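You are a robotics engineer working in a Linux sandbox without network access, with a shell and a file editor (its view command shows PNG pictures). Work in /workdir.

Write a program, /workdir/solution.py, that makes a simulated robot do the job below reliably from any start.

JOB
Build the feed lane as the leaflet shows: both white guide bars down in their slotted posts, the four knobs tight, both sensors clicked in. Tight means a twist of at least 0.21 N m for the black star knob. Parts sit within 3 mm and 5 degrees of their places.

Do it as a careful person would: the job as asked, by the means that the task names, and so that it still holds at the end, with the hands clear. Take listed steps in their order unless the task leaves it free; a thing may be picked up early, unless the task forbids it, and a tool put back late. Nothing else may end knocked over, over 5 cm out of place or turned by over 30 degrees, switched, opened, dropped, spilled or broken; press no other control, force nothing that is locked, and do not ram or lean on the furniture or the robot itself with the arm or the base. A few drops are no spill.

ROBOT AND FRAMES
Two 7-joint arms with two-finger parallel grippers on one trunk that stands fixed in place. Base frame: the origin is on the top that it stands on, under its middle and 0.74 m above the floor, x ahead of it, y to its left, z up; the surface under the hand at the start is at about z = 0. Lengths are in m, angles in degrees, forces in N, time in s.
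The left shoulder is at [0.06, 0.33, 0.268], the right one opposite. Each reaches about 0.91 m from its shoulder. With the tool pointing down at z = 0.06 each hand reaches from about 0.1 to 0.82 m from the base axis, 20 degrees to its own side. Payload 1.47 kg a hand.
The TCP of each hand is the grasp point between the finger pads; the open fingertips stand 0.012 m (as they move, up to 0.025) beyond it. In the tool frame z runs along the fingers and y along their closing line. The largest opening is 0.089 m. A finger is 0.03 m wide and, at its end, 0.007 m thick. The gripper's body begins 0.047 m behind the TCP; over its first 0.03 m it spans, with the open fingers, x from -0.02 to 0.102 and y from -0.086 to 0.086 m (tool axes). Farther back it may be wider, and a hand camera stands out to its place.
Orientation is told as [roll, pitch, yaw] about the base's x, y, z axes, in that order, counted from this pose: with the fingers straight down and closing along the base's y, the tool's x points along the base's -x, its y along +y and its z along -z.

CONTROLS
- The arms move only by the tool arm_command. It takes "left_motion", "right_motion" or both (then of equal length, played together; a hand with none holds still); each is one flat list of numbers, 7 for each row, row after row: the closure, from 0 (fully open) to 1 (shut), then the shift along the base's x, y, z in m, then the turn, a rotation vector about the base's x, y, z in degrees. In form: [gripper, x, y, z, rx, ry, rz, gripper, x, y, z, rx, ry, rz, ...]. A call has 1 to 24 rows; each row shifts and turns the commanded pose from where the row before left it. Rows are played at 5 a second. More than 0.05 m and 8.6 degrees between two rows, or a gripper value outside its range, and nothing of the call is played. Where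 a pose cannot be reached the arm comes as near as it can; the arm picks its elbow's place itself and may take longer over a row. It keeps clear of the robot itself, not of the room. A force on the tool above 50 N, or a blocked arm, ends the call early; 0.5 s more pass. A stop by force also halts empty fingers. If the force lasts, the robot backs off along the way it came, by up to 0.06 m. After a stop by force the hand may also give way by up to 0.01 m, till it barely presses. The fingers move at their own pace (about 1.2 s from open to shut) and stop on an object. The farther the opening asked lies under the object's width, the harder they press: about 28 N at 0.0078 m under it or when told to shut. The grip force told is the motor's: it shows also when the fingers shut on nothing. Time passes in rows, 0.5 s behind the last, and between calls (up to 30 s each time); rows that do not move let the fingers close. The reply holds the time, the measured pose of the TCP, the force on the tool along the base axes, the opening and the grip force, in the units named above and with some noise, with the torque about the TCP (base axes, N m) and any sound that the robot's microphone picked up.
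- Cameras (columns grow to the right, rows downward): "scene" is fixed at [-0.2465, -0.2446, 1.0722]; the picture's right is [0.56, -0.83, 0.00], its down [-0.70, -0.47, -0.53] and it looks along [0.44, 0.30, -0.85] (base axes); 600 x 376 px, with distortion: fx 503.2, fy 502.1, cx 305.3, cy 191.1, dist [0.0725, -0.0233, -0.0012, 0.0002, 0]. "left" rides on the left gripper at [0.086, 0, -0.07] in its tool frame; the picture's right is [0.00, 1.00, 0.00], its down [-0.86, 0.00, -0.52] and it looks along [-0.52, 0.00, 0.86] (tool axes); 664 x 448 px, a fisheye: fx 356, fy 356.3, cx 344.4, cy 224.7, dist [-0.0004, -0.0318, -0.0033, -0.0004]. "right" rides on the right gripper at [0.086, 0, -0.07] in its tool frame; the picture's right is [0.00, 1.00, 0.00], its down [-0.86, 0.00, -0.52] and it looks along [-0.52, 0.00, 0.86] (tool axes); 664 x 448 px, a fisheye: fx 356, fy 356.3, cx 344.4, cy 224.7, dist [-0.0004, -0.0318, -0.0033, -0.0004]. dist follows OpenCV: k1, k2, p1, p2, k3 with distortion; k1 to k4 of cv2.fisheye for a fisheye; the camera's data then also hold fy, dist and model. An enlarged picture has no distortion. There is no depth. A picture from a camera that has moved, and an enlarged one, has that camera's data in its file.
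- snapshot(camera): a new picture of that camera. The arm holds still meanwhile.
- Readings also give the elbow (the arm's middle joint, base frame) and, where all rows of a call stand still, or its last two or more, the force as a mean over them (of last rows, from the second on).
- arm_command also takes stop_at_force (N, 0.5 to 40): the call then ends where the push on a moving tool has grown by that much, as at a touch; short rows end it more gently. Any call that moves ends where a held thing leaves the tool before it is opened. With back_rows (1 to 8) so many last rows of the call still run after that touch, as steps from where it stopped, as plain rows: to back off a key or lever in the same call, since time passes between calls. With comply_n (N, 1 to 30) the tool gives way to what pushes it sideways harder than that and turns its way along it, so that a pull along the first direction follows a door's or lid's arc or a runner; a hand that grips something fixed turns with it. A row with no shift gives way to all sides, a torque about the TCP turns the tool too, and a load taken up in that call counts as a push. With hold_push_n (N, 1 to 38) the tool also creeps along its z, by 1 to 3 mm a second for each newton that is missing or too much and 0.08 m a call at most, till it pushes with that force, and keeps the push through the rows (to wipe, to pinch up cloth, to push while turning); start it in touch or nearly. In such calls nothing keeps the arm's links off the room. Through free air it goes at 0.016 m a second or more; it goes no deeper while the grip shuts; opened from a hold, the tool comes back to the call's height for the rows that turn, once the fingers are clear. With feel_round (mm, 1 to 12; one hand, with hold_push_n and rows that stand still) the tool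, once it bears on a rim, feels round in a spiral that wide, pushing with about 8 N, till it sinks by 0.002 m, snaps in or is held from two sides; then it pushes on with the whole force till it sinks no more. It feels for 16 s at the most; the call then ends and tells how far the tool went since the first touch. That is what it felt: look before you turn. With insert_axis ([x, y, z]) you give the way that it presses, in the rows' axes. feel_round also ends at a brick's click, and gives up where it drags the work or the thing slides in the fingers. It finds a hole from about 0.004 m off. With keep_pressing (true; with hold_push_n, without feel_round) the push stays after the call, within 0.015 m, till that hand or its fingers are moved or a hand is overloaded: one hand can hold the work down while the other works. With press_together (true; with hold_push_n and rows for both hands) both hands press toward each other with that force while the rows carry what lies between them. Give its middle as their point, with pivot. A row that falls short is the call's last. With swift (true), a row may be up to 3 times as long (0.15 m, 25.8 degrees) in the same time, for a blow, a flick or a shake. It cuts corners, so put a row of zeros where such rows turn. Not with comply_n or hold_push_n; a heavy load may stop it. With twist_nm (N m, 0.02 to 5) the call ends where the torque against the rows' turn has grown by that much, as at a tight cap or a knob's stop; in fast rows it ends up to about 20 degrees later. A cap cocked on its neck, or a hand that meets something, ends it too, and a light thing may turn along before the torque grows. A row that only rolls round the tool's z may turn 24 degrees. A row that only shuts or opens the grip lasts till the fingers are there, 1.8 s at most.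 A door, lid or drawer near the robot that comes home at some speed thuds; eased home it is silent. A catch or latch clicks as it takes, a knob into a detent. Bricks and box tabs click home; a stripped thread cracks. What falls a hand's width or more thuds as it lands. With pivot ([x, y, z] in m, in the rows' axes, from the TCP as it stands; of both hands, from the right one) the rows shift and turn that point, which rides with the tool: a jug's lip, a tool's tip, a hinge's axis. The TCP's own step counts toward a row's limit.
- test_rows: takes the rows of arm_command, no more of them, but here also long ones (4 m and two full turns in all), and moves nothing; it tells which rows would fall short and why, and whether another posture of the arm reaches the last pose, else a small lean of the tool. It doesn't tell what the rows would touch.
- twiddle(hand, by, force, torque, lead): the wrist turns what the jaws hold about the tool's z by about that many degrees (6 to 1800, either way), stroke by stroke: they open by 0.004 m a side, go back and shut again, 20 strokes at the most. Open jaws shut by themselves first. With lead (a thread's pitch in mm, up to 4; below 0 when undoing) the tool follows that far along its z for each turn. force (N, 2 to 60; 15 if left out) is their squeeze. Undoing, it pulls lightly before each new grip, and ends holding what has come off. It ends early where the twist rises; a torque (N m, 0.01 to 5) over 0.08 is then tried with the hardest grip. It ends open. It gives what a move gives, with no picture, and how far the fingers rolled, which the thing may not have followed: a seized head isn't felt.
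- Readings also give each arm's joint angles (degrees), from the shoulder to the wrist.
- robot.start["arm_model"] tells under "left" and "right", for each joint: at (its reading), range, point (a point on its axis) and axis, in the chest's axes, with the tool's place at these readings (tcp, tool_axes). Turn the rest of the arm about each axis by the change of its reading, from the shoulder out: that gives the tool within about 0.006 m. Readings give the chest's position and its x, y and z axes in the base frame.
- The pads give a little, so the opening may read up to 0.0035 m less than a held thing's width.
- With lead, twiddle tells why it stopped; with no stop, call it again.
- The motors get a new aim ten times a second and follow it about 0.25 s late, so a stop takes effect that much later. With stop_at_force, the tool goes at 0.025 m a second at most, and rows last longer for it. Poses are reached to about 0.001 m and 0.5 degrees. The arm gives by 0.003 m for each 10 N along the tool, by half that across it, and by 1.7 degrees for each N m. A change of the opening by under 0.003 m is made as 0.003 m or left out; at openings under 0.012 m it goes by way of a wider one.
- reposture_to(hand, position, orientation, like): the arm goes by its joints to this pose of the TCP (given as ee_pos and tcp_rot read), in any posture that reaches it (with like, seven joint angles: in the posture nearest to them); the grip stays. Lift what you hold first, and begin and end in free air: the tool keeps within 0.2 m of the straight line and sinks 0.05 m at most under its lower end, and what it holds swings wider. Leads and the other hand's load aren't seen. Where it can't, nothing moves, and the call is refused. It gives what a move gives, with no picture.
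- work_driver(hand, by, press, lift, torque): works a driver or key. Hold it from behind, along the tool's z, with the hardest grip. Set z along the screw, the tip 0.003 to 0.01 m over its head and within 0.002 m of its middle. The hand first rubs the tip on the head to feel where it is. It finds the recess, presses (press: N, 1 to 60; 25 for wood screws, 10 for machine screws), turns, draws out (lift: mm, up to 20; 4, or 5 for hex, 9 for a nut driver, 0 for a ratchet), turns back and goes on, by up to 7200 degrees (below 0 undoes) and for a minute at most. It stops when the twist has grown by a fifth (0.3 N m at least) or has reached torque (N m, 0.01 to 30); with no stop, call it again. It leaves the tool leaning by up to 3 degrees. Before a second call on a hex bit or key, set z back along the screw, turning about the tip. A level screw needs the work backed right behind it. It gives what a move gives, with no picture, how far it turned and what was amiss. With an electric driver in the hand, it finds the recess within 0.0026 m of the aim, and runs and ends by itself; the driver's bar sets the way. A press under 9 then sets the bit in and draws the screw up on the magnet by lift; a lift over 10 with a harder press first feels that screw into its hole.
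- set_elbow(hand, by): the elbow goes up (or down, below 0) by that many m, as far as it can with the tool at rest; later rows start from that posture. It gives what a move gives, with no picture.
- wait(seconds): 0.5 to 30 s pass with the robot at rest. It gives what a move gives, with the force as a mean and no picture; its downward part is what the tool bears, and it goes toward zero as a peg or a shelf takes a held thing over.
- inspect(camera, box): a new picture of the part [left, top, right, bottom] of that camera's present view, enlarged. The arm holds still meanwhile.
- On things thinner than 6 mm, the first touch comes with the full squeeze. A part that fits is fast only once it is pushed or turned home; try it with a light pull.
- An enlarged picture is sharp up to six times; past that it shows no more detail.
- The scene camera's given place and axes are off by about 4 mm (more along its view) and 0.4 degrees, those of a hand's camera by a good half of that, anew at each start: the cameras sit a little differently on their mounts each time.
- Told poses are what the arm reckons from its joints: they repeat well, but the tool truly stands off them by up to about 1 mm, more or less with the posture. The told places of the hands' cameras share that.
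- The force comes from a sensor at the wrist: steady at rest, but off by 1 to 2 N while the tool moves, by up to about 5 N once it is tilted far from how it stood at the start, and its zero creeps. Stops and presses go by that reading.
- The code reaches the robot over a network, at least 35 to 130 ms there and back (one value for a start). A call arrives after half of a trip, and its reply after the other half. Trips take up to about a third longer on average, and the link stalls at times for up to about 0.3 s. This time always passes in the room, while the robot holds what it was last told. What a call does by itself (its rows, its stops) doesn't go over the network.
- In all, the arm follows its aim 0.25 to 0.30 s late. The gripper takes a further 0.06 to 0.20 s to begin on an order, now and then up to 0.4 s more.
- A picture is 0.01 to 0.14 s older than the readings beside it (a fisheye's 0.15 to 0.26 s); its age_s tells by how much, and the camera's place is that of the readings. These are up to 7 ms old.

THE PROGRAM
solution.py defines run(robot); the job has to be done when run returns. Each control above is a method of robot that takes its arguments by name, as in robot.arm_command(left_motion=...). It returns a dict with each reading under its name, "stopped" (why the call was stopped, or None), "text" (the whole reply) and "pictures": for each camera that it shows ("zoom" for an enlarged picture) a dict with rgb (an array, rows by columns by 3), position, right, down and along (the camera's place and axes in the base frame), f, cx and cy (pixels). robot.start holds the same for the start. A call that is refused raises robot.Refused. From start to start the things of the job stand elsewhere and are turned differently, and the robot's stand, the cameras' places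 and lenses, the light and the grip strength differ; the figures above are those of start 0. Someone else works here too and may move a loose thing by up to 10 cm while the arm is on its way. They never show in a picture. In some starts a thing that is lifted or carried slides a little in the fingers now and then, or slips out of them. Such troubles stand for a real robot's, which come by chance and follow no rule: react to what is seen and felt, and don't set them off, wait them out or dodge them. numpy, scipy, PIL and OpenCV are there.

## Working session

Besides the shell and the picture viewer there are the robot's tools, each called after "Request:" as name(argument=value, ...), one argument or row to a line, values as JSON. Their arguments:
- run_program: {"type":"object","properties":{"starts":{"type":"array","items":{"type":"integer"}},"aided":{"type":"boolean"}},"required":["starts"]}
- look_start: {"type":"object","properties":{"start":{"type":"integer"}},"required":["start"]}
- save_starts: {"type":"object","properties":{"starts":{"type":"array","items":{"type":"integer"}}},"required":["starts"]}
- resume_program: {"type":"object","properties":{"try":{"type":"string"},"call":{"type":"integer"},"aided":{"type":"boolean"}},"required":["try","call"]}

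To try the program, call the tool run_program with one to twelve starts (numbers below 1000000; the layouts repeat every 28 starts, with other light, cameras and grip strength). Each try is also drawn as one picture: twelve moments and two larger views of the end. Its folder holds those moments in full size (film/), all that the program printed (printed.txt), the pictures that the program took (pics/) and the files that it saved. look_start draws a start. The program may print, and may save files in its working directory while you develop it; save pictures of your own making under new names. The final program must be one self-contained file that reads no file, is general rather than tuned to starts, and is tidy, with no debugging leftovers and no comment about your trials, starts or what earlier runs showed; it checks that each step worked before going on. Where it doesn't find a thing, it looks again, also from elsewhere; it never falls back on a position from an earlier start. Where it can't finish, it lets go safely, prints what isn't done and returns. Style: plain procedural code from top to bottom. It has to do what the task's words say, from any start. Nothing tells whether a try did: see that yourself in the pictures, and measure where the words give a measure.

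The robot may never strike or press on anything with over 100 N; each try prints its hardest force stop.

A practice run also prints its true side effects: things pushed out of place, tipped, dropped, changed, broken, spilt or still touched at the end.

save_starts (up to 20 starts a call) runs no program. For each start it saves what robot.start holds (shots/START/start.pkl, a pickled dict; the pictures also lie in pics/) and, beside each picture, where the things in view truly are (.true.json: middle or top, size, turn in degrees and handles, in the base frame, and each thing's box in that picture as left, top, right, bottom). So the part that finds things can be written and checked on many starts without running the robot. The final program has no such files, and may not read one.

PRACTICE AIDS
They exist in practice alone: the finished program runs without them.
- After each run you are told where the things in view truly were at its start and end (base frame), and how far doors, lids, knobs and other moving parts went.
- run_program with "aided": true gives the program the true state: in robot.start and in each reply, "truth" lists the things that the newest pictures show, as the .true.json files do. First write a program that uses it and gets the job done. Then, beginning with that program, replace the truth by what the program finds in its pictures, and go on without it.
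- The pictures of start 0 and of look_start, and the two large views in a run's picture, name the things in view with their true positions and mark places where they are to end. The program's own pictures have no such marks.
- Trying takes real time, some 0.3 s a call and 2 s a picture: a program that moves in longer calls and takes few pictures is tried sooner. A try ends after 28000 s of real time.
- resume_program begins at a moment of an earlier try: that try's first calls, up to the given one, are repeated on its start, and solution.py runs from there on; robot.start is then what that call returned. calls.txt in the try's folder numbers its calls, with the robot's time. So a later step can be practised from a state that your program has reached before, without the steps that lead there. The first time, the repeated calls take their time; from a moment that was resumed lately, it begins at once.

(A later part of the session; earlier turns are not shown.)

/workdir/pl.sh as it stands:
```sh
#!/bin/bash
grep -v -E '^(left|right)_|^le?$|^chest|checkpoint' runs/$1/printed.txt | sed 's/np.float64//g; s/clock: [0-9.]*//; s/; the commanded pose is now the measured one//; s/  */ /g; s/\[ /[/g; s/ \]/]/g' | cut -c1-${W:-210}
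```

View /workdir/pics/m1.png

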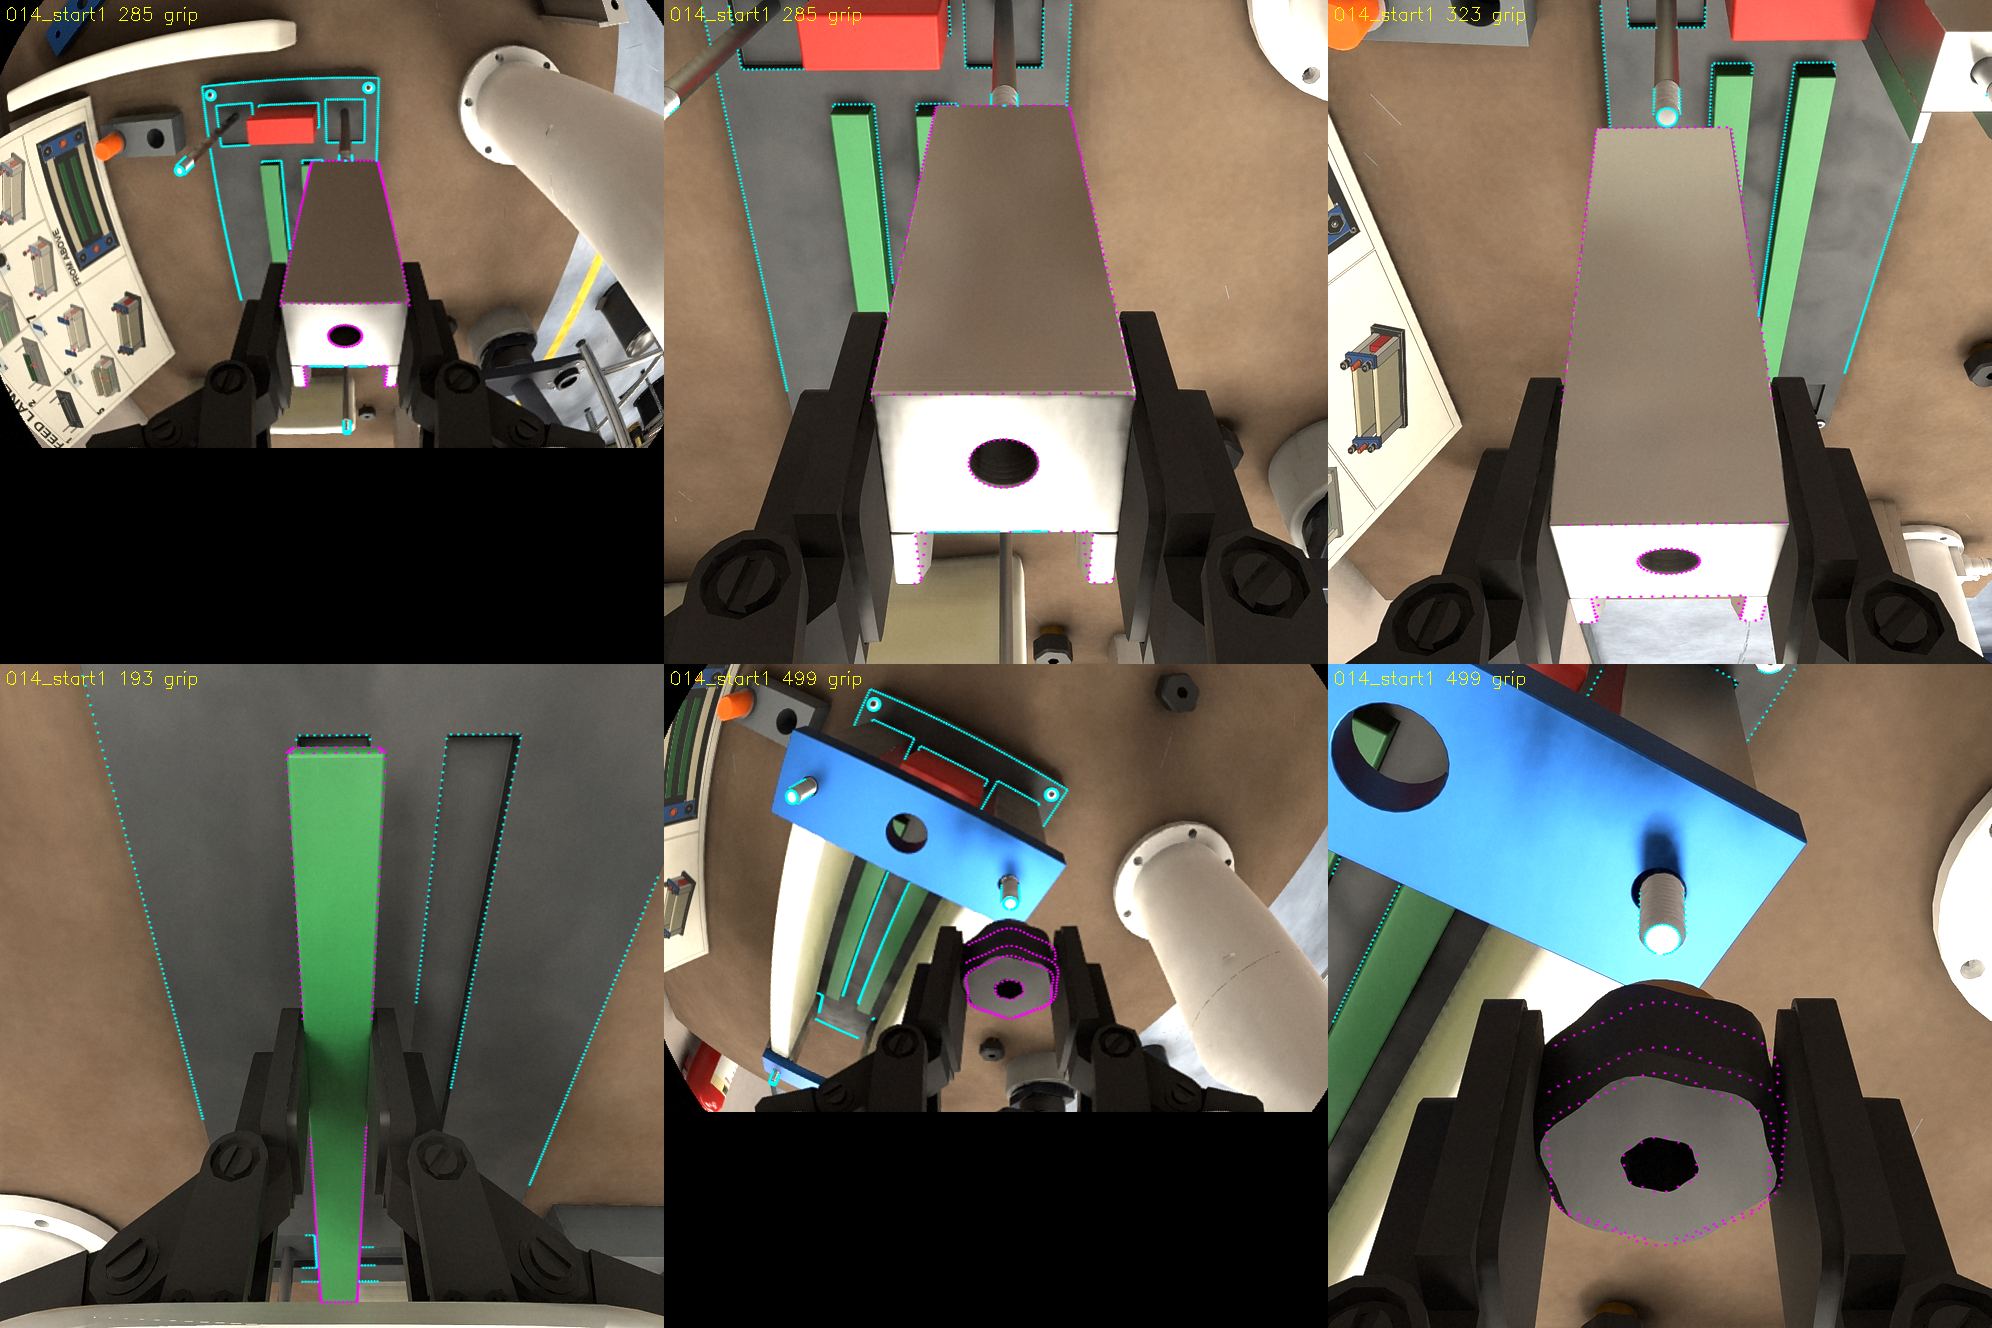

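```bash
cd /workdir && ./pl.sh 014_start11 | head -48 | cut -c1-150; echo; ./pl.sh 014_start5 | grep -v -E ' (new) ' | grep -E 'sank|felt|bar|in hand|gone|the ' | cut -c1-170; sed -n '215,224p;277,283p' runs/014_start11/calls.txt
```

```text
[20 26s] mount left [1.26 2.28 -3.] [0.283 -0.15 0.] 4
[41 67s] mount right [-1.01 0.147 -1.397] [0.284 -0.149 0.] 4
[49 83s] new bar [0.257 0.092 0.049] 0.882 0.702
[49 83s] new strip [0.467 -0.155 0.008] 0.962 0.726
[49 83s] new block [0.54 0.111 0.027] 0.897 0.742
[55 92s] new bridge [0.427 0.335 0.006] 0.863 0.665
[55 92s] new knob [0.482 0.185 0.012] 0.78 0.416
[55 92s] new knob [0.347 0.368 0.012] 0.876 0.331
[58 96s] new post [0.328 0.181 0.053] 0.653 0.463
[64 102s] new post [0.062 0.176 0.052] 0.737 0.438
[71 112s] new bar [0.307 -0.391 0.049] 0.898 0.569
[71 112s] new strip [0.395 -0.132 0.008] 0.892 0.649
[71 112s] new bridge [0.43 -0.651 0.006] 0.812 0.75
[71 112s] new post [0.184 -0.511 0.052] 0.758 0.522
[75 118s] new sensor [0.268 -0.465 0.013] 1.027 0.414
[75 118s] new sensor [0.459 -0.313 0.013] 0.98 0.268
[75 118s] new knob [0.438 -0.557 0.012] 0.801 0.511
[75 118s] new knob [0.554 -0.452 0.012] 0.812 0.491
[92 137s] new post [0.099 -0.508 0.052] 0.716 0.62
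[110 157s] gone post [0.184 -0.511 0.052] 0.263
[170 232s] new post [0.184 -0.511 0.052] 0.51 0.635
[188 254s] plan strip right [0.467 -0.155 0.008] 0 0.026
[192 259s] locate strip [2.19 0.31 -0.52] [0.004 0.002 -0.08] 0.821 [0.141 0.354 0.786]
[194 262s] locate strip [-0.27 0.821 -0.326] [0.239 0.041 0.059] 0.681 [0.056 0.109 0.357]
[198 268s] grip 0.018 [-0.347 -0.003 -0.538] [0.45 -0.05 0.65]
[200 272s] lifted 0.018 [0.4 0. -0.6]
[204 276s] in hand [0.814 0.498 -0.059] [-0.046 0.413 0.005] [(0.58), (0.63)] [0.067 0.087 0.259] [0.293 0.112 0.038]
[204 276s] plate [0.099 0.186 0.165] [-0.031 -0.089 -0.039] 0.651 [0.102 0.102 0.118] [0.063 0.077 0.059]
[205 278s] landing [0.836 -0.625 0.304] [-0.083 0.035 0.063]
[206 279s] sank strip True 2.2 [0.5 0.1 -0.7] 
[207 297s] felt None [0.536 -0.125 -0.996] 
[211 302s] plan strip right [0.395 -0.132 0.008] 1 0.021
[215 310s] locate strip [0.247 -0.137 -0.436] [0.014 -0.001 0.221] 0.835 [0.133 0.363 0.802]
[217 312s] locate strip [1.58 -0.61 0.17] [-0.054 0.016 -0.01] 0.793 [0.053 0.099 0.345]
[221 318s] grip 0.009 [0.228 0.101 -0.064] [0.26 0.1 0.2]
the fingers did not close on the strip as expected
[245 353s] new strip [0.481 -0.104 0.008] 0.756 0.644
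[245 353s] plan strip right [0.481 -0.104 0.008] 1 0.02
[252 365s] locate strip [2.53 -0.06 -0.49] [-0.001 0.002 -0.057] 0.804 [0.145 0.362 0.801]
[254 367s] locate strip [-0.078 0.83 -0.019] [0.218 -0.041 0.033] 0.743 [0.056 0.117 0.359]
[258 373s] grip 0.018 [-0.007 -0.206 0.03] [0.22 -0.17 0.38]
[260 377s] lifted 0.018 [0.6 0. -0.6]
[264 382s] in hand [-0.84 1.14 1.67] [-0.12 2.4 -0.02] [(0.53), (0.64)] [0.068 0.089 0.271] [0.291 0.117 0.037]
[264 382s] plate [-0.141 0.16 0.124] [-0.013 0.067 0.044] 0.507 [0.105 0.098 0.114] [0.057 0.08 0.058]
[265 383s] landing [0.208 0.641 0.105] [0.111 -0.149 0.095]
[266 385s] sank strip True -0.895 [-0.3 0. 0.2] 
[270 390s] plan block right [0.54 0.111 0.027] 0 0.013
[274 397s] locate block [1.027 0.363 0.125] [-0.03 0.003 0.376] 0.787 [0.197 0.393 0.882]

[106 158s] in hand [-0.066 -0.707 0.99] [0.056 1.45 -0.112] [(0.65), (0.65)] [0.072 0.094 0.272] [0.291 0.117 0.035]
[108 162s] sank strip True -0.698 [-0.2 -0.3 0.2] 
[127 188s] in hand [0.081 -0.763 1.353] [0.07 1.75 -0.18] [(0.62), (0.63)] [0.069 0.087 0.264] [0.291 0.114 0.035]
[129 191s] sank strip True -0.736 [-0.4 -0.3 0.3] 
[153 222s] in hand [0.623 -0.748 0.997] [-0.391 -0.379 0.004] [(0.6), (0.59)] [0.206 0.078 0.152] [0.115 0.228 0.152]
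[155 226s] sank block True 1.58 [-1.2 -0.4 0.5] 
[176 254s] in hand [0.108 -1.117 -0.294] [-0.161 -0.01 -0.224] [(0.57), (0.57)] [0.152 0.045 0.138] [0.069 0.092 0.156]
[180 266s] sank post False -1.84 [0. 0.1 1.8] 
[206 310s] in hand [0.793 -0.043 -1.171] [0.061 -0.266 -0.088] [(0.39), (0.39)] [0.251 0.07 0.166] [0.099 0.171 0.214]
[209 316s] sank post True 116.35 [0.1 0.2 -2.4] 
[210 328s] felt None [-0.04 0.49 35.95] 
[211 330s] sank on 29.35
[215 335s] in hand [0.512 0.485 0.479] [0.026 0.356 -0.11] [(0.41), (0.4)] [0.248 0.067 0.162] [0.098 0.175 0.213]
[219 347s] sank post True -0.495 [-0.3 1.3 -1.5] 
[238 372s] in hand [-0.753 -1.061 -0.69] [-0.042 0.104 -0.034] [(0.36), (0.35)] [0.216 0.065 0.156] [0.078 0.14 0.205]
[241 378s] sank post True 115.09 [-0.2 -0.1 -2.5] 
[242 390s] felt None [0.39 0.48 35.99] 
[243 393s] sank on -1.208
[262 418s] in hand [0.712 -0.055 -0.511] [-0.357 0.044 -0.139] [(0.54), (0.54)] [0.152 0.059 0.14] [0.07 0.091 0.191]
[266 430s] sank post False -1.97 [0.7 0.1 0.2] 
[270 434s] plan bar right [0.37 -0.41 0.049] 0 0.234
[275 442s] locate bar [1.235 -0.27 0.505] [0.004 0.014 -0.096] 0.726 [0.337 0.195 0.622]
[277 445s] locate bar [-0.091 -0.093 0.875] [0.004 0.033 -0.057] 0.877 [0.805 0.171 0.343]
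[290 466s] in hand [-0.04 -0.357 1.257] [-0.025 -0.348 0.178] [(0.78), (0.79)] [1. 0.067 0.228] [0.298 0.205 0.037]
[293 471s] sank bar True 90.04 [-0.8 3.5 -5.7] 
[294 480s] felt None [0.11 5.07 9.24] 
[295 481s] sank on -0.056
[299 485s] plan bar right [0.378 0.105 0.049] 1 0.007
[302 490s] locate bar [-1.79 -2.5 0.1] [0.01 0.075 -0.168] 0.727 [0.318 0.195 0.617]
[302 490s] gone knob [0.154 -0.222 0.012] 0.17
[304 492s] locate bar [-0.738 0.778 -0.199] [-0.026 0.043 0.007] 0.857 [0.808 0.171 0.343]
[318 513s] in hand [-0.037 -0.836 0.059] [-0.05 -0.232 -0.102] [(0.72), (0.72)] [1. 0.066 0.243] [0.299 0.223 0.041]
[321 520s] sank bar True 44.87 [-1.7 -3.7 -0.6] 
 <322 arm_command stopped: stopped in row 2 (right hand): it sank and bears again, or is held from two sides>
[322 526s] felt stopped in row 2 (right hand): it sank and bears again, or is held from two sides [0.46 -5.28 44.07] 
[323 527s] sank on 44.07
[327 531s] in hand [-0.248 0.17 1.088] [0.09 -12.61 -0.68] [(0.24), (0.54)] [4.8 0.1 1.21] [0.296 0.351 0.058]
[330 537s] sank bar True 69.68 [-1.2 0.3 -6.8] 
 <331 arm_command stopped: stopped in row 2 (right hand): it sank and bears again, or is held from two sides>
[331 540s] felt stopped in row 2 (right hand): it sank and bears again, or is held from two sides [-0.89 -0.58 55.28] 
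[332 541s] sank on 53.88
[336 545s] in hand [1.59 -0.78 -3.92] [-0.37 -13.6 0.92] [(0.58), (0.74)] [4.47 0.07 2.25] [0.282 0.398 0.109]
[338 549s] sank bar True 96.64 [-1.4 0.3 -7.] 
 <339 arm_command stopped: stopped in row 2 (right hand): it sank and bears again, or is held from two sides>
[339 558s] felt stopped in row 2 (right hand): it sank and bears again, or is held from two sides [0.24 10.79 46.14] 
[340 559s] sank on 46.14
the bar does not go in
 raise Trouble(f"the {part.kind} does not go in")
<run_path>.Trouble: the bar does not go in
215 309.6 s snapshot
216 311.6 s arm_command
217 311.6 s inspect
218 312.8 s arm_command
219 315.2 s arm_command
220 316.6 s arm_command
221 317.7 s arm_command
222 319.1 s arm_command
223 321.3 s arm_command
224 323.6 s reposture_to
277 399.5 s arm_command
278 401.9 s arm_command
279 403.3 s arm_command
280 404.3 s arm_command
281 405.7 s arm_command
282 408.3 s arm_command
```

```bash
cd /workdir; ls; wc -l src/*.py dbg.py; cat build.sh; cat dbg.py; cat pl.sh
```

```text
__pycache__
armfit.py
bak
build.sh
dbg.py
dev.py
devp.py
e1.py
e2.py
e3.py
e4.py
e5.py
e6.py
e7.py
e8.py
e9.py
explib.py
iktest.py
kin0.py
kv.py
layouts
lib.py
mastm.py
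mont.py
mounts.pkl
o1.txt
o2.txt
offl.py
pics
pl.sh
plate_fit.pkl
ra.pkl
rb.pkl
rc.pkl
rd.pkl
runs
shots
solution.py
src
start0
t1.py
t10.py
t11.py
t12.py
t13.py
t14.py
t15.py
t16.py
t17.py
t2.py
t3.py
t4.py
t5.py
t6.py
t7.py
t8.py
t9.py
t_col.py
t_self.py
tri.py
truths.py
   66 src/a_geom.py
  194 src/b_arm.py
  243 src/c_move.py
  109 src/d_models.py
  160 src/e_see.py
  220 src/f_find.py
  168 src/g_parts.py
  220 src/h_plan.py
  246 src/i_work.py
   43 dbg.py
 1669 total
#!/bin/bash
# build.sh            dev build        build.sh RUN CALL [extra.py]   resume build       build.sh final
cd /workdir
cat src/[a-z]_*.py dbg.py > lib.py
if [ "$1" == final ]; then cat src/[a-z]_*.py | grep -v '  # dbg$' > solution.py
elif [ -n "$2" ]; then (cat lib.py; echo "CALL = $2"; echo "STATE = '$(cat runs/$1/state_$2.b64)'"; [ -n "$3" ] && cat $3) > solution.py
else (cat lib.py; [ -n "$1" ] && cat $1) > solution.py; fi
python3 -m py_compile solution.py


# ---- dev harness
import pickle, zlib, base64, traceback
np.set_printoptions(precision=3, suppress=True, linewidth=200)
DEV = SimpleNamespace(n=0, pics=[], t0=time.time(), keep=True)
def log(*a):
    print(f"[{DEV.n} {cell.reply.get('clock', 0):.0f}s]", *[np.round(x, 2 if np.abs(x).max() > 1.5 else 3) if isinstance(x, (float, np.ndarray, np.floating)) else x for x in a], flush=True)
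def keep(pictures, tag, kind, T):
    if not DEV.keep: return
    out = []
    for p in pictures:
        q = SimpleNamespace(**vars(p)); q.rgb = cv2.imencode('.png', p.rgb.astype(np.uint8))[1]; q.slopes = q.colours = None; q.fingers = [F for _, F in p.fingers]; out.append(q)
    pickle.dump(dict(pics=out, tag=tag, kind=kind, T=T, parts=[dict(kind=p.kind, pose=place_of(p), seat=p.seat, held=held_by(p)) for p in cell.parts], plate=cell.plate), open(f'k_{DEV.n:04d}_{tag}.pkl', 'wb'))
def checkpoint():
    st = {k: v for k, v in vars(cell).items() if k not in ('robot', 'reply', 'lens')}
    st['lens'] = {h: SimpleNamespace(**{**vars(l), 'rgb': np.zeros(l.rgb.shape[:2], np.uint8), 'fingers': [], 'slopes': None, 'colours': None}) for h, l in cell.lens.items()}
    open(f'state_{DEV.n}.b64', 'wb').write(base64.b64encode(zlib.compress(pickle.dumps(st))))
    log('checkpoint')
class Counted:
    def __init__(self, robot): self.r = robot; self.start = robot.start; self.Refused = robot.Refused
    def __getattr__(self, name):
        f = getattr(self.r, name)
        def g(**k):
            DEV.n += 1
            r = f(**k)
            if r.get('stopped') and 'stop_at_force' not in k: print(f'   <{DEV.n} {name} stopped: {r["stopped"]}>')
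            return r
        return g
real_run = run
def run(robot):
    robot = Counted(robot)
    try:
        if 'STATE' in globals():
            vars(cell).update(pickle.loads(zlib.decompress(base64.b64decode(STATE)))); cell.robot, cell.reply, DEV.n = robot, robot.start, CALL
            resumed()
        else:
            real_run(robot)
    except Exception:
        traceback.print_exc(limit=-4, file=__import__('sys').stdout)
    log('end', round(time.time() - DEV.t0), 's real', round(time.process_time()), 's cpu')
def resumed():
    build()
#!/bin/bash
grep -v -E '^(left|right)_|^le?$|^chest|checkpoint' runs/$1/printed.txt | sed 's/np.float64//g; s/clock: [0-9.]*//; s/; the commanded pose is now the measured one//; s/  */ /g; s/\[ /[/g; s/ \]/]/g' | cut -c1-${W:-210}
```

```bash
cd /workdir; cat src/a_geom.py src/b_arm.py src/c_move.py
```

```text
"""Builds the feed lane: finds the plate and the parts with the hand cameras, then fits
strips, stop block, posts, guide bars, bridges, knobs and sensors in the leaflet's order."""
import time
from itertools import product
from types import SimpleNamespace

import cv2
import numpy as np
from scipy.optimize import least_squares
from scipy.spatial.transform import Rotation

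HANDS = ("left", "right")
cell = SimpleNamespace()        # the robot, its last reply and all that is known about the bench
inv, norm = np.linalg.inv, np.linalg.norm


# ------------------------------------------------------------------ poses (4 x 4 matrices)

def pose(shift=(0, 0, 0), turn=(0, 0, 0)):
    """A pose from a shift (m) and a rotation vector (degrees)."""
    T = np.eye(4)
    T[:3, :3] = Rotation.from_rotvec(turn, degrees=True).as_matrix()
    T[:3, 3] = shift
    return T


def flat(x=0.0, y=0.0, z=0.0, yaw=0.0):
    return pose((x, y, z), (0, 0, yaw))


def carry(T, points):
    return np.asarray(points) @ T[:3, :3].T + T[:3, 3]


def turn_between(A, B):
    """The rotation vector (base axes, degrees) that turns A into B."""
    return Rotation.from_matrix(B[:3, :3] @ A[:3, :3].T).as_rotvec(degrees=True)


def apart(A, B):
    return norm(B[:3, 3] - A[:3, 3]), norm(turn_between(A, B))


def nudged(T, shift=(0, 0, 0), turn=(0, 0, 0)):
    """T shifted along, and turned on the spot about, the base axes."""
    N = pose(turn=turn) @ T
    N[:3, 3] = T[:3, 3] + shift
    return N


def raised(T, height):
    return nudged(T, (0, 0, height))


def between(A, B, step, angle):
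    """Poses on the straight way from A (left out) to B."""
    shift, turn = B[:3, 3] - A[:3, 3], turn_between(A, B)
    n = int(max(1, np.ceil(norm(shift) / step), np.ceil(norm(turn) / angle)))
    return [nudged(A, shift * k / n, turn * k / n) for k in range(1, n + 1)]


def unit(v):
    return v / np.maximum(norm(v, axis=-1, keepdims=True), 1e-12)


DOWN = pose(turn=(0, 180, 0))   # the tool at orientation [0, 0, 0]


# ------------------------------------------------------------------ the robot's shape

# Capsules (link, end, end, radius) with all joints at zero; x, inward, z from the shoulder.
ARM_CAPSULES = [
    (0, (0, 0, -0.265), (0, 0, 0), 0.05),
    (2, (0, 0.03, 0), (0, 0.076, 0), 0.048),
    (2, (0, 0.076, 0), (0, 0.076, 0.105), 0.048),
    (2, (0, 0.076, 0.105), (0, 0, 0.11), 0.047),
    (2, (0, 0, 0.11), (0, 0, 0.19), 0.046),
    (3, (0, 0, 0.19), (0.025, 0.028, 0.27), 0.045),
    (3, (0.0525, 0.028, 0.293), (0.0525, -0.03, 0.293), 0.044),
    (4, (0.0525, -0.075, 0.293), (-0.025, -0.072, 0.375), 0.042),
    (4, (-0.025, -0.072, 0.375), (-0.025, 0, 0.38), 0.042),
    (4, (-0.025, 0, 0.38), (-0.025, 0, 0.48), 0.041),
    (5, (-0.025, 0, 0.48), (-0.025, -0.06, 0.56), 0.034),
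    (5, (-0.025, -0.06, 0.59), (-0.025, -0.055, 0.6355), 0.036),
    (6, (-0.025, 0, 0.6355), (-0.101, 0, 0.66), 0.041),
    (6, (-0.101, 0, 0.645), (-0.101, 0, 0.725), 0.040)]
# The camera mast between the arms, in the base frame.
MAST_CAPSULES = [((0, 0, 0), (0, 0, 0.02), 0.054), ((0, 0, 0.05), (0, 0, 0.08), 0.036),
                 *(((0.02, y, 0.102), (0.064, y, 0.102), 0.012) for y in (-0.017, 0, 0.017)),
                 ((-0.085, 0, 0.105), (0, 0, 0.102), 0.033), ((0, 0, 0.12), (-0.16, 0, 0.73), 0.022),
                 ((-0.16, 0, 0.73), (-0.16, 0, 0.85), 0.022), ((-0.13, -0.04, 0.84), (-0.13, 0.04, 0.84), 0.055)]
# The gripper's housing and camera as spheres (x, y, z, radius) in the tool frame.
HOUSING = np.array([(0, 0, -0.128, 0.041), (0, 0.016, -0.097, 0.035), (0, -0.016, -0.097, 0.035),
                    (0, -0.033, -0.067, 0.023), (0, -0.011, -0.067, 0.023), (0, 0.011, -0.067, 0.023),
                    (0, 0.033, -0.067, 0.023), (-0.045, 0, -0.105, 0.025), (0.06, 0, -0.105, 0.013),
                    (0.089, 0, -0.077, 0.021)])
FULL_GAP = 0.0888
PAIRS_APART = {0: 4, 2: 5, 3: 6, 4: 7}      # link: the first later link that can meet it


def beads(a, b, radius):
    points = np.linspace(a, b, int(np.ceil(norm(np.subtract(a, b)) / (0.8 * radius))) + 1)
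    return np.c_[points, np.full(len(points), radius)]


def tip_reach(gap):
    """How far the fingertips stand beyond the TCP; the fingers swing on 55 mm links."""
    return np.sqrt(0.055 ** 2 - (gap / 2 - 0.009) ** 2) - 0.0302


def finger_spheres(gap):
    tip = tip_reach(gap)
    rows = [(x, r, back, r) for back, r, xs in ((0.0035, 0.0035, (-0.012, -0.004, 0.004, 0.012)),
                                                (0.010, 0.005, (-0.011, 0, 0.011)),
                                                (0.019, 0.007, (-0.009, 0, 0.009)),
                                                (0.031, 0.0095, (-0.007, 0.007)),
                                                (0.045, 0.013, (-0.004, 0.004))) for x in xs]
    rows += [(0, 0.024, 0.062, 0.016), (0, 0.024, 0.083, 0.016)]
    return np.array([(x, side * (gap / 2 + out), tip - back, r) for x, out, back, r in rows for side in (-1, 1)])


def build_arm(hand):
    """Joint axes, tool and body spheres of one arm, with all joints turned back to zero."""
    told = cell.robot.start["arm_model"][hand]
    chest = np.array(cell.robot.start["chest position"])
    T, points, axes = np.eye(4), [], []
    for point, axis, angle in zip(told["point"] + chest, unit(np.array(told["axis"])), told["at"]):
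        points.append(carry(T, point))
        axes.append(T[:3, :3] @ axis)
        T = T @ pose(point, -angle * axis) @ pose(-point)
    tool = pose(told["tcp"] + chest)
    tool[:3, :3] = Rotation.from_matrix(np.array(told["tool_axes"]).T).as_matrix()
    mirror = np.array([1, -np.sign(points[0][1]), 1])
    groups = [(link, beads(points[0] + mirror * a, points[0] + mirror * b, r)) for link, a, b, r in ARM_CAPSULES]
    return SimpleNamespace(points=np.array(points), axes=np.array(axes), tool=T @ tool,
                           limits=np.array(told["range"], float), spheres=np.vstack([s for _, s in groups]),
                           links=np.concatenate([[link] * len(s) for link, s in groups]))


def link_poses(hand, Q):
    """How each link has moved from its zero place, for postures Q (n x 7, degrees)."""
    arm, a = cell.arms[hand], np.radians(Q)[..., None, None]
    K = np.cross(np.eye(3), arm.axes[:, None])
    steps = np.tile(np.eye(4), (len(Q), 8, 1, 1))
    R = np.eye(3) + np.sin(a) * K + (1 - np.cos(a)) * (K @ K)
    steps[:, 1:, :3, :3] = R
    steps[:, 1:, :3, 3] = arm.points - (R @ arm.points[..., None])[..., 0]
    for k in range(2, 8):
        steps[:, k] = steps[:, k - 1] @ steps[:, k]
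    return steps


def tool_poses(hand, Q):
    return link_poses(hand, np.atleast_2d(Q))[:, 7] @ cell.arms[hand].tool


def step_toward(hand, Q, T, damping):
    """One least-norm step of postures Q toward tool pose T, and the error before it."""
    arm, links = cell.arms[hand], link_poses(hand, Q)
    tool = links[:, 7] @ arm.tool
    axes = (links[:, :7, :3, :3] @ arm.axes[..., None])[..., 0]
    points = (links[:, :7, :3, :3] @ arm.points[..., None])[..., 0] + links[:, :7, :3, 3]
    J = np.concatenate([np.cross(axes, tool[:, None, :3, 3] - points), 0.3 * axes], axis=2)
    error = np.c_[T[:3, 3] - tool[:, :3, 3],
                  0.3 * Rotation.from_matrix(T[:3, :3] @ tool[:, :3, :3].transpose(0, 2, 1)).as_rotvec()]
    pull = np.linalg.solve(J.transpose(0, 2, 1) @ J + damping ** 2 * np.eye(6), error[..., None])
    step = np.degrees((J @ pull)[..., 0])
    return step / np.maximum(1, np.abs(step).max(axis=1, keepdims=True) / 25), norm(error, axis=1)


def postures_for(hand, T, count):
    """Postures that reach tool pose T: from the present one and from scattered ones."""
    arm = cell.arms[hand]
    low, high = arm.limits[:, 0] + 5, arm.limits[:, 1] - 5
    reach = T[:3, 3] - arm.points[0]
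    facing = np.degrees(np.arctan2(reach[1], reach[0])) * arm.axes[0, 2]
    Q = np.array([facing, -10, 0, 115, 0, 70, 0]) + cell.rng.normal(size=(count, 7)) * (35, 30, 35, 25, 25, 25, 90)
    Q[count // 2:] = cell.rng.uniform((-175, -100, -175, 60, -175, -60, -175), (175, 60, 175, 175, 175, 120, 175),
                                      (count - count // 2, 7))
    Q[0] = joints(hand)
    for damping in [0.05] * 16 + [0.01] * 14:
        step, error = step_toward(hand, Q, T, damping)
        Q += step
        Q[:, ::2] = (Q[:, ::2] + 180) % 360 - 180
        Q[:, 1::2] = np.clip(Q[:, 1::2], low[1::2], high[1::2])
    return Q[(error < 5e-4) & (Q >= low).all(axis=1) & (Q <= high).all(axis=1) & (Q[:, 3] > 30)]


def follow(hand, Q, poses):
    """The postures that the arm takes along straight moves through the poses (steps x n x 7),
    and for which of the starting postures Q that goes smoothly."""
    limits = cell.arms[hand].limits
    way, smooth = [Q], np.ones(len(Q), bool)
    for A, B in zip(poses, poses[1:]):
        for T in between(A, B, 0.012, 6):
            before = Q
            for _ in range(2):
                step, error = step_toward(hand, Q, T, 0.004)
                Q = Q + step
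            smooth &= (error < 0.002) & (np.abs(Q - before).max(axis=1) < 14) & (Q[:, 3] > 29)
            smooth &= ((Q > limits[:, 0] + 3) & (Q < limits[:, 1] - 3)).all(axis=1)
            way.append(Q)
    return np.array(way), smooth


def hand_spheres(gap, load=None):
    """The gripper, and what it holds, as spheres in the tool frame."""
    return np.vstack([HOUSING, finger_spheres(gap)] + ([] if load is None else [load]))


def body_spheres(hand, Q, gripper):
    """Middles (n x spheres x 3), radii and link numbers of the whole arm in postures Q."""
    arm, links = cell.arms[hand], link_poses(hand, Q)
    local = np.vstack([arm.spheres[:, :3], carry(arm.tool, gripper[:, :3])])
    owner = np.r_[arm.links, np.full(len(gripper), 7)]
    middles = np.empty((len(Q), len(local), 3))
    for k in np.unique(owner):
        middles[:, owner == k] = local[owner == k] @ links[:, k, :3, :3].transpose(0, 2, 1) + links[:, k, None, :3, 3]
    return middles, np.r_[arm.spheres[:, 3], gripper[:, 3]], owner


def present_spheres(hand, loaded=True):
    gripper = present_gripper(hand) if loaded else hand_spheres(finger_gap(hand))
    middles, radii, owner = body_spheres(hand, joints(hand)[None], gripper)
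    return np.c_[middles[0], radii], owner


def sphere_gap(A, ra, B, rb):
    squared = (A ** 2).sum(-1)[..., :, None] + (B ** 2).sum(-1)[..., None, :] - 2 * A @ np.swapaxes(B, -1, -2)
    return (np.sqrt(np.maximum(squared, 0)) - ra[:, None] - rb).min(axis=(-1, -2))


def box_gaps(points, boxes):
    """Signed distance from each point to the nearest of the boxes, each a (pose, half sizes)."""
    gaps = np.full(points.shape[:-1], 1.0)
    for T, half in boxes:
        near = np.abs(points[..., 2] - T[2, 3]) < np.abs(T[2, :3]) @ half + 0.12
        if near.any():
            d = np.abs((points[near] - T[:3, 3]) @ T[:3, :3]) - half
            gaps[near] = np.minimum(gaps[near], norm(np.maximum(d, 0), axis=-1) + np.minimum(d.max(axis=-1), 0))
    return gaps


def room_gaps(points, boxes):
    """Distance to the walls, the bench top and the boxes."""
    return np.minimum.reduce([cell.wall_x - points[..., 0], points[..., 1] - cell.wall_y, points[..., 2],
                              box_gaps(points, boxes)])


def clearances(hand, Q, gripper, boxes, others):
    """Room to spare in postures Q: of the links and of the hand to the surroundings, and of both
    to the robot itself. `others` are the spheres of the mast and the other arm."""
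    middles, radii, owner = body_spheres(hand, Q, gripper)
    free = room_gaps(middles, boxes) - radii
    moving = owner > 0
    own = [sphere_gap(middles[:, moving], radii[moving], others[:, :3], others[:, 3])]
    for link, later in PAIRS_APART.items():
        own.append(sphere_gap(middles[:, owner == link], radii[owner == link],
                              middles[:, owner >= later], radii[owner >= later]))
    return free[:, moving & (owner < 7)].min(axis=1), free[:, owner == 7].min(axis=1), np.min(own, axis=0)


# ------------------------------------------------------------------ moving

LINK_ROOM, SELF_ROOM, TRAVEL_ROOM = 0.018, 0.02, 0.02
PARKINGS = np.array([(0, -20, 0, 105, 0, 95, 0), (-45, -20, 0, 105, 0, 95, 0), (-85, -20, 0, 105, 0, 95, 0),
                     (0, -25, 0, 60, 0, 100, 0), (20, -20, -20, 40, 0, 60, 0), (60, -18, -60, 35, 0, 30, 0),
                     (90, -40, 0, 45, 0, 45, 0), (100, 15, 70, 40, 0, 45, 0), (160, 25, 0, 50, 0, 60, 0)], float)


class Trouble(Exception):
    """A step did not go as planned."""


def other(hand):
    return HANDS[hand == "left"]


def joints(hand):
    return np.array(cell.reply[hand + "_joint angles"], float)


def tcp(hand):
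    T = pose(cell.reply[hand + "_ee_pos"])
    T[:3, :3] = Rotation.from_euler("xyz", cell.reply[hand + "_tcp_rot"], degrees=True).as_matrix() @ DOWN[:3, :3]
    return T


def finger_gap(hand):
    return cell.reply[hand + "_finger_gap"]


def force(hand):
    return np.array(cell.reply.get(hand + "_mean force", cell.reply[hand + "_wrist_force"]), float)


def call(control, **arguments):
    """Runs a control that gives readings, and tells why it was stopped, if it was."""
    try:
        cell.reply = getattr(cell.robot, control)(**arguments)
    except cell.robot.Refused as refusal:
        raise Trouble(f"{control} was refused: {refusal}") from None
    return cell.reply["stopped"]


def rows_through(hand, poses, step, angle):
    rows, A = [], cell.aim[hand]
    for B in poses:
        for T in between(A, B, step, angle):
            rows.append([cell.closure[hand], *(T[:3, 3] - A[:3, 3]), *turn_between(A, T)])
            A = T
    return rows


def play(hand, rows, **options):
    """Plays rows, keeps track of the commanded pose, and tells why they were stopped, if they were."""
    for first in range(0, len(rows), 24):
        batch, aim = np.array(rows[first:first + 24]), cell.aim[hand]
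        stopped = call("arm_command", **{hand + "_motion": batch.ravel().tolist()}, **options)
        for row in batch:
            aim = nudged(aim, row[1:4], row[4:])
        now = tcp(hand)
        trust = 0.75 if not stopped and apart(aim, now)[0] < 0.0015 and "hold_push_n" not in options else 0
        cell.aim[hand] = nudged(now, trust * (aim[:3, 3] - now[:3, 3]), trust * turn_between(now, aim))
        if stopped:
            return stopped
    return None


def still(hand, count=1):
    return [[cell.closure[hand], 0, 0, 0, 0, 0, 0]] * count


def glide(hand, *poses, step=0.03):
    """Straight moves through free air."""
    stopped = play(hand, rows_through(hand, poses, step, 8) + still(hand))
    if stopped or apart(tcp(hand), poses[-1])[0] > 0.006:
        raise Trouble(stopped or "the arm fell short of its aim")


def settle(hand, T):
    """A short move to T, corrected until the tool is there."""
    for _ in range(3):
        glide(hand, T, step=0.015)
        distance, angle = apart(tcp(hand), T)
        if distance < 0.0003 and angle < 0.2:
            break


def set_gap(hand, gap):
    cell.closure[hand] = float(np.clip(1 - gap / FULL_GAP, 0, 1))
    play(hand, still(hand))


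def other_spheres(hand, movable=False):
    """The mast and the other arm; of an arm that may yet make way, only its column."""
    spheres, owner = present_spheres(other(hand))
    spheres[:, 3] += 0.008
    return np.vstack([cell.mast, spheres[owner == 0] if movable else spheres])


def plan_moves(hand, poses, gripper, boxes, near=None, hand_room=0.002, count=48):
    """Postures for straight moves through the poses (steps x 7), clear of everything, or None."""
    middles = np.array([carry(T, gripper[:, :3]) for T in poses])
    wrists = [carry(T, (0, 0, -0.247)) - cell.arms[hand].points[0] for T in poses]
    if (room_gaps(middles, boxes) - gripper[:, 3]).min() < hand_room or norm(wrists, axis=1).max() > 0.725:
        return None
    Q = postures_for(hand, poses[0], count)
    others = other_spheres(hand, movable=True)
    if len(Q):
        links, _, own = clearances(hand, Q, gripper, boxes, others)
        Q = Q[(links > LINK_ROOM) & (own > SELF_ROOM)]
    if not len(Q):
        return None
    ways, smooth = follow(hand, Q, poses)
    ways = ways[:, smooth].transpose(1, 0, 2)
    if not len(ways):
        return None
    links, grip, own = (c.reshape(len(ways), -1).min(axis=1)
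                        for c in clearances(hand, ways.reshape(-1, 7), gripper, boxes, others))
    travel = np.abs(ways[:, 0] - (joints(hand) if near is None else near)) @ (1, 1, 1, 1, 1.5, 1, 0.3)
    limits = cell.arms[hand].limits
    spare = np.minimum(ways - limits[:, 0], limits[:, 1] - ways).min(axis=(1, 2))
    cost = (travel / 100 + np.abs(ways[:, 0, [2, 4]]).sum(axis=1) / 150 - 40 * np.minimum(links, 0.06)
            - 80 * np.minimum(own, 0.04) - np.minimum(spare, 15) / 10)
    cost[(links < LINK_ROOM) | (own < SELF_ROOM) | (grip < hand_room)] = np.inf
    return ways[np.argmin(cost)] if np.isfinite(cost.min()) else None


def joint_line(a, b):
    return np.linspace(a, b, int(np.abs((b - a) * (1, 1, 1, 1, 0.7, 0.7, 0.5)).max() / 2.5) + 2)


def plan_travel(hand, goal):
    """A clear way by the joints to posture `goal`: straight, else by two trees that grow together."""
    start, gripper, boxes, others = joints(hand), present_gripper(hand), travel_boxes(), other_spheres(hand)
    ends = np.array([start, goal])
    at_ends = np.array(clearances(hand, ends, gripper, boxes, others)) - 0.003
    wanted = np.array([[LINK_ROOM + 0.008], [TRAVEL_ROOM], [SELF_ROOM + 0.006]])
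    slant = np.degrees(np.arccos(np.clip(-tool_poses(hand, ends)[:, 2, 2], -1, 1))).max()
    most_slant = slant + 50 if cell.held[hand] else 181

    def clear(Q):
        from_ends = np.abs(Q[:, None] - ends).max(axis=2)
        needed = np.minimum(wanted, (at_ends[:, None] + 0.001 * from_ends).min(axis=2))
        upright = -tool_poses(hand, Q)[:, 2, 2] > np.cos(np.radians(min(most_slant, 180))) - 1e-6
        return (np.array(clearances(hand, Q, gripper, boxes, others)) >= needed).all(axis=0) & upright

    def grow(tree, target):
        nearest = min(range(len(tree)), key=lambda k: norm((tree[k][0] - target)[:6]))
        line = joint_line(tree[nearest][0], target)
        good = int(np.cumprod(clear(line)).sum())
        if good == len(line) or good > 4:
            tree.append((line[-1] if good == len(line) else line[good - 3], nearest))
        return good == len(line)

    def branch(tree):
        k, way = len(tree) - 1, []
        while k is not None:
            way.append(tree[k][0])
            k = tree[k][1]
        return way

    trees, limits = ([(start, None)], [(goal, None)]), cell.arms[hand].limits
    if clear(joint_line(start, goal)).all():
        return [goal]
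    for attempt in range(700):
        a, b = trees[attempt % 2], trees[1 - attempt % 2]
        sample = start + cell.rng.uniform() * (goal - start) + cell.rng.normal(size=7) * min(12 + attempt / 3, 70)
        size = len(a)
        grow(a, np.clip(sample, np.maximum(limits[:, 0] + 6, (-180, -180, -180, 32, -180, -180, -180)), limits[:, 1] - 6))
        if len(a) > size and grow(b, a[-1][0]):
            way = branch(trees[0])[::-1] + branch(trees[1])[1:]
            break
    else:
        raise Trouble("no clear way for the arm")
    for _ in range(2):
        points = np.vstack([way[0]] + [np.linspace(p, q, 5)[1:] for p, q in zip(way, way[1:])])
        k, way = 0, [points[0]]
        while k < len(points) - 1:
            k = next(j for j in range(len(points) - 1, k, -1)
                     if j == k + 1 or clear(joint_line(points[k], points[j])).all())
            way.append(points[k])
        way.reverse()
    return way[1:]


def reposture(hand, posture):
    T = tool_poses(hand, posture)[0]
    angles = Rotation.from_matrix(T[:3, :3] @ DOWN[:3, :3].T).as_euler("xyz", degrees=True)
    stopped = call("reposture_to", hand=hand, position=T[:3, 3].tolist(), orientation=angles.tolist(),
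                   like=posture.tolist())
    cell.aim[hand] = tcp(hand) if stopped else T
    if stopped:
        raise Trouble(stopped)


def travel(hand, goal):
    """Takes the arm to a posture in legs short enough for it to keep to the planned way."""
    for _ in range(4):
        for corner in plan_travel(hand, goal):
            start = joints(hand)
            legs = int(np.abs((corner - start) * (1, 1, 1, 1, 0.7, 0.7, 0.35)).max() / 50) + 1
            strayed = False
            for posture in np.linspace(start, corner, legs + 1)[1:]:
                reposture(hand, posture)
                strayed = posture_error(hand, posture) > 0.03
                if strayed:
                    break
            if strayed:
                break
        if posture_error(hand, goal) < 0.012:
            return
    if posture_error(hand, goal) > 0.05:
        raise Trouble("the arm did not take the planned posture")


def posture_error(hand, posture):
    """How far any part of the arm is from where that posture would have it."""
    middles = body_spheres(hand, np.array([joints(hand), posture]), HOUSING)[0]
    return norm(middles[0] - middles[1], axis=1).max()


def make_way(hand, way, sight):
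    """Parks the other arm if it stands near the postures that this one is about to take, or in its sight."""
    idle, gripper = other(hand), present_gripper(hand)
    middles, radii, owner = body_spheres(hand, np.vstack([joint_line(joints(hand), way[0])[::3], way[::2]]), gripper)
    swept, radii = middles[:, owner > 0].reshape(-1, 3), np.tile(radii[owner > 0], len(middles))
    swept, radii = np.vstack([swept, sight[:, :3]]), np.r_[radii, sight[:, 3] - 0.04]
    Q = np.vstack([joints(idle), PARKINGS])
    Q[:, 6] = Q[0, 6]
    parked, sizes, owner = body_spheres(idle, Q, present_gripper(idle))
    room = np.array([sphere_gap(p[owner > 0], sizes[owner > 0], swept, radii) for p in parked])
    cost = np.abs(Q - Q[0]).sum(axis=1) / 200 - 100 * np.minimum(room, 0.06)
    cost[1:][np.min(clearances(idle, Q[1:], present_gripper(idle), travel_boxes(), other_spheres(idle)), axis=0) < 0.025] = np.inf
    if np.argmin(cost) > 0:
        travel(idle, Q[np.argmin(cost)])


def go_to(hand, way, sight=np.zeros((0, 4))):
    """Brings the arm to the first posture of planned moves."""
    make_way(hand, way, sight)
    travel(hand, way[0])
```

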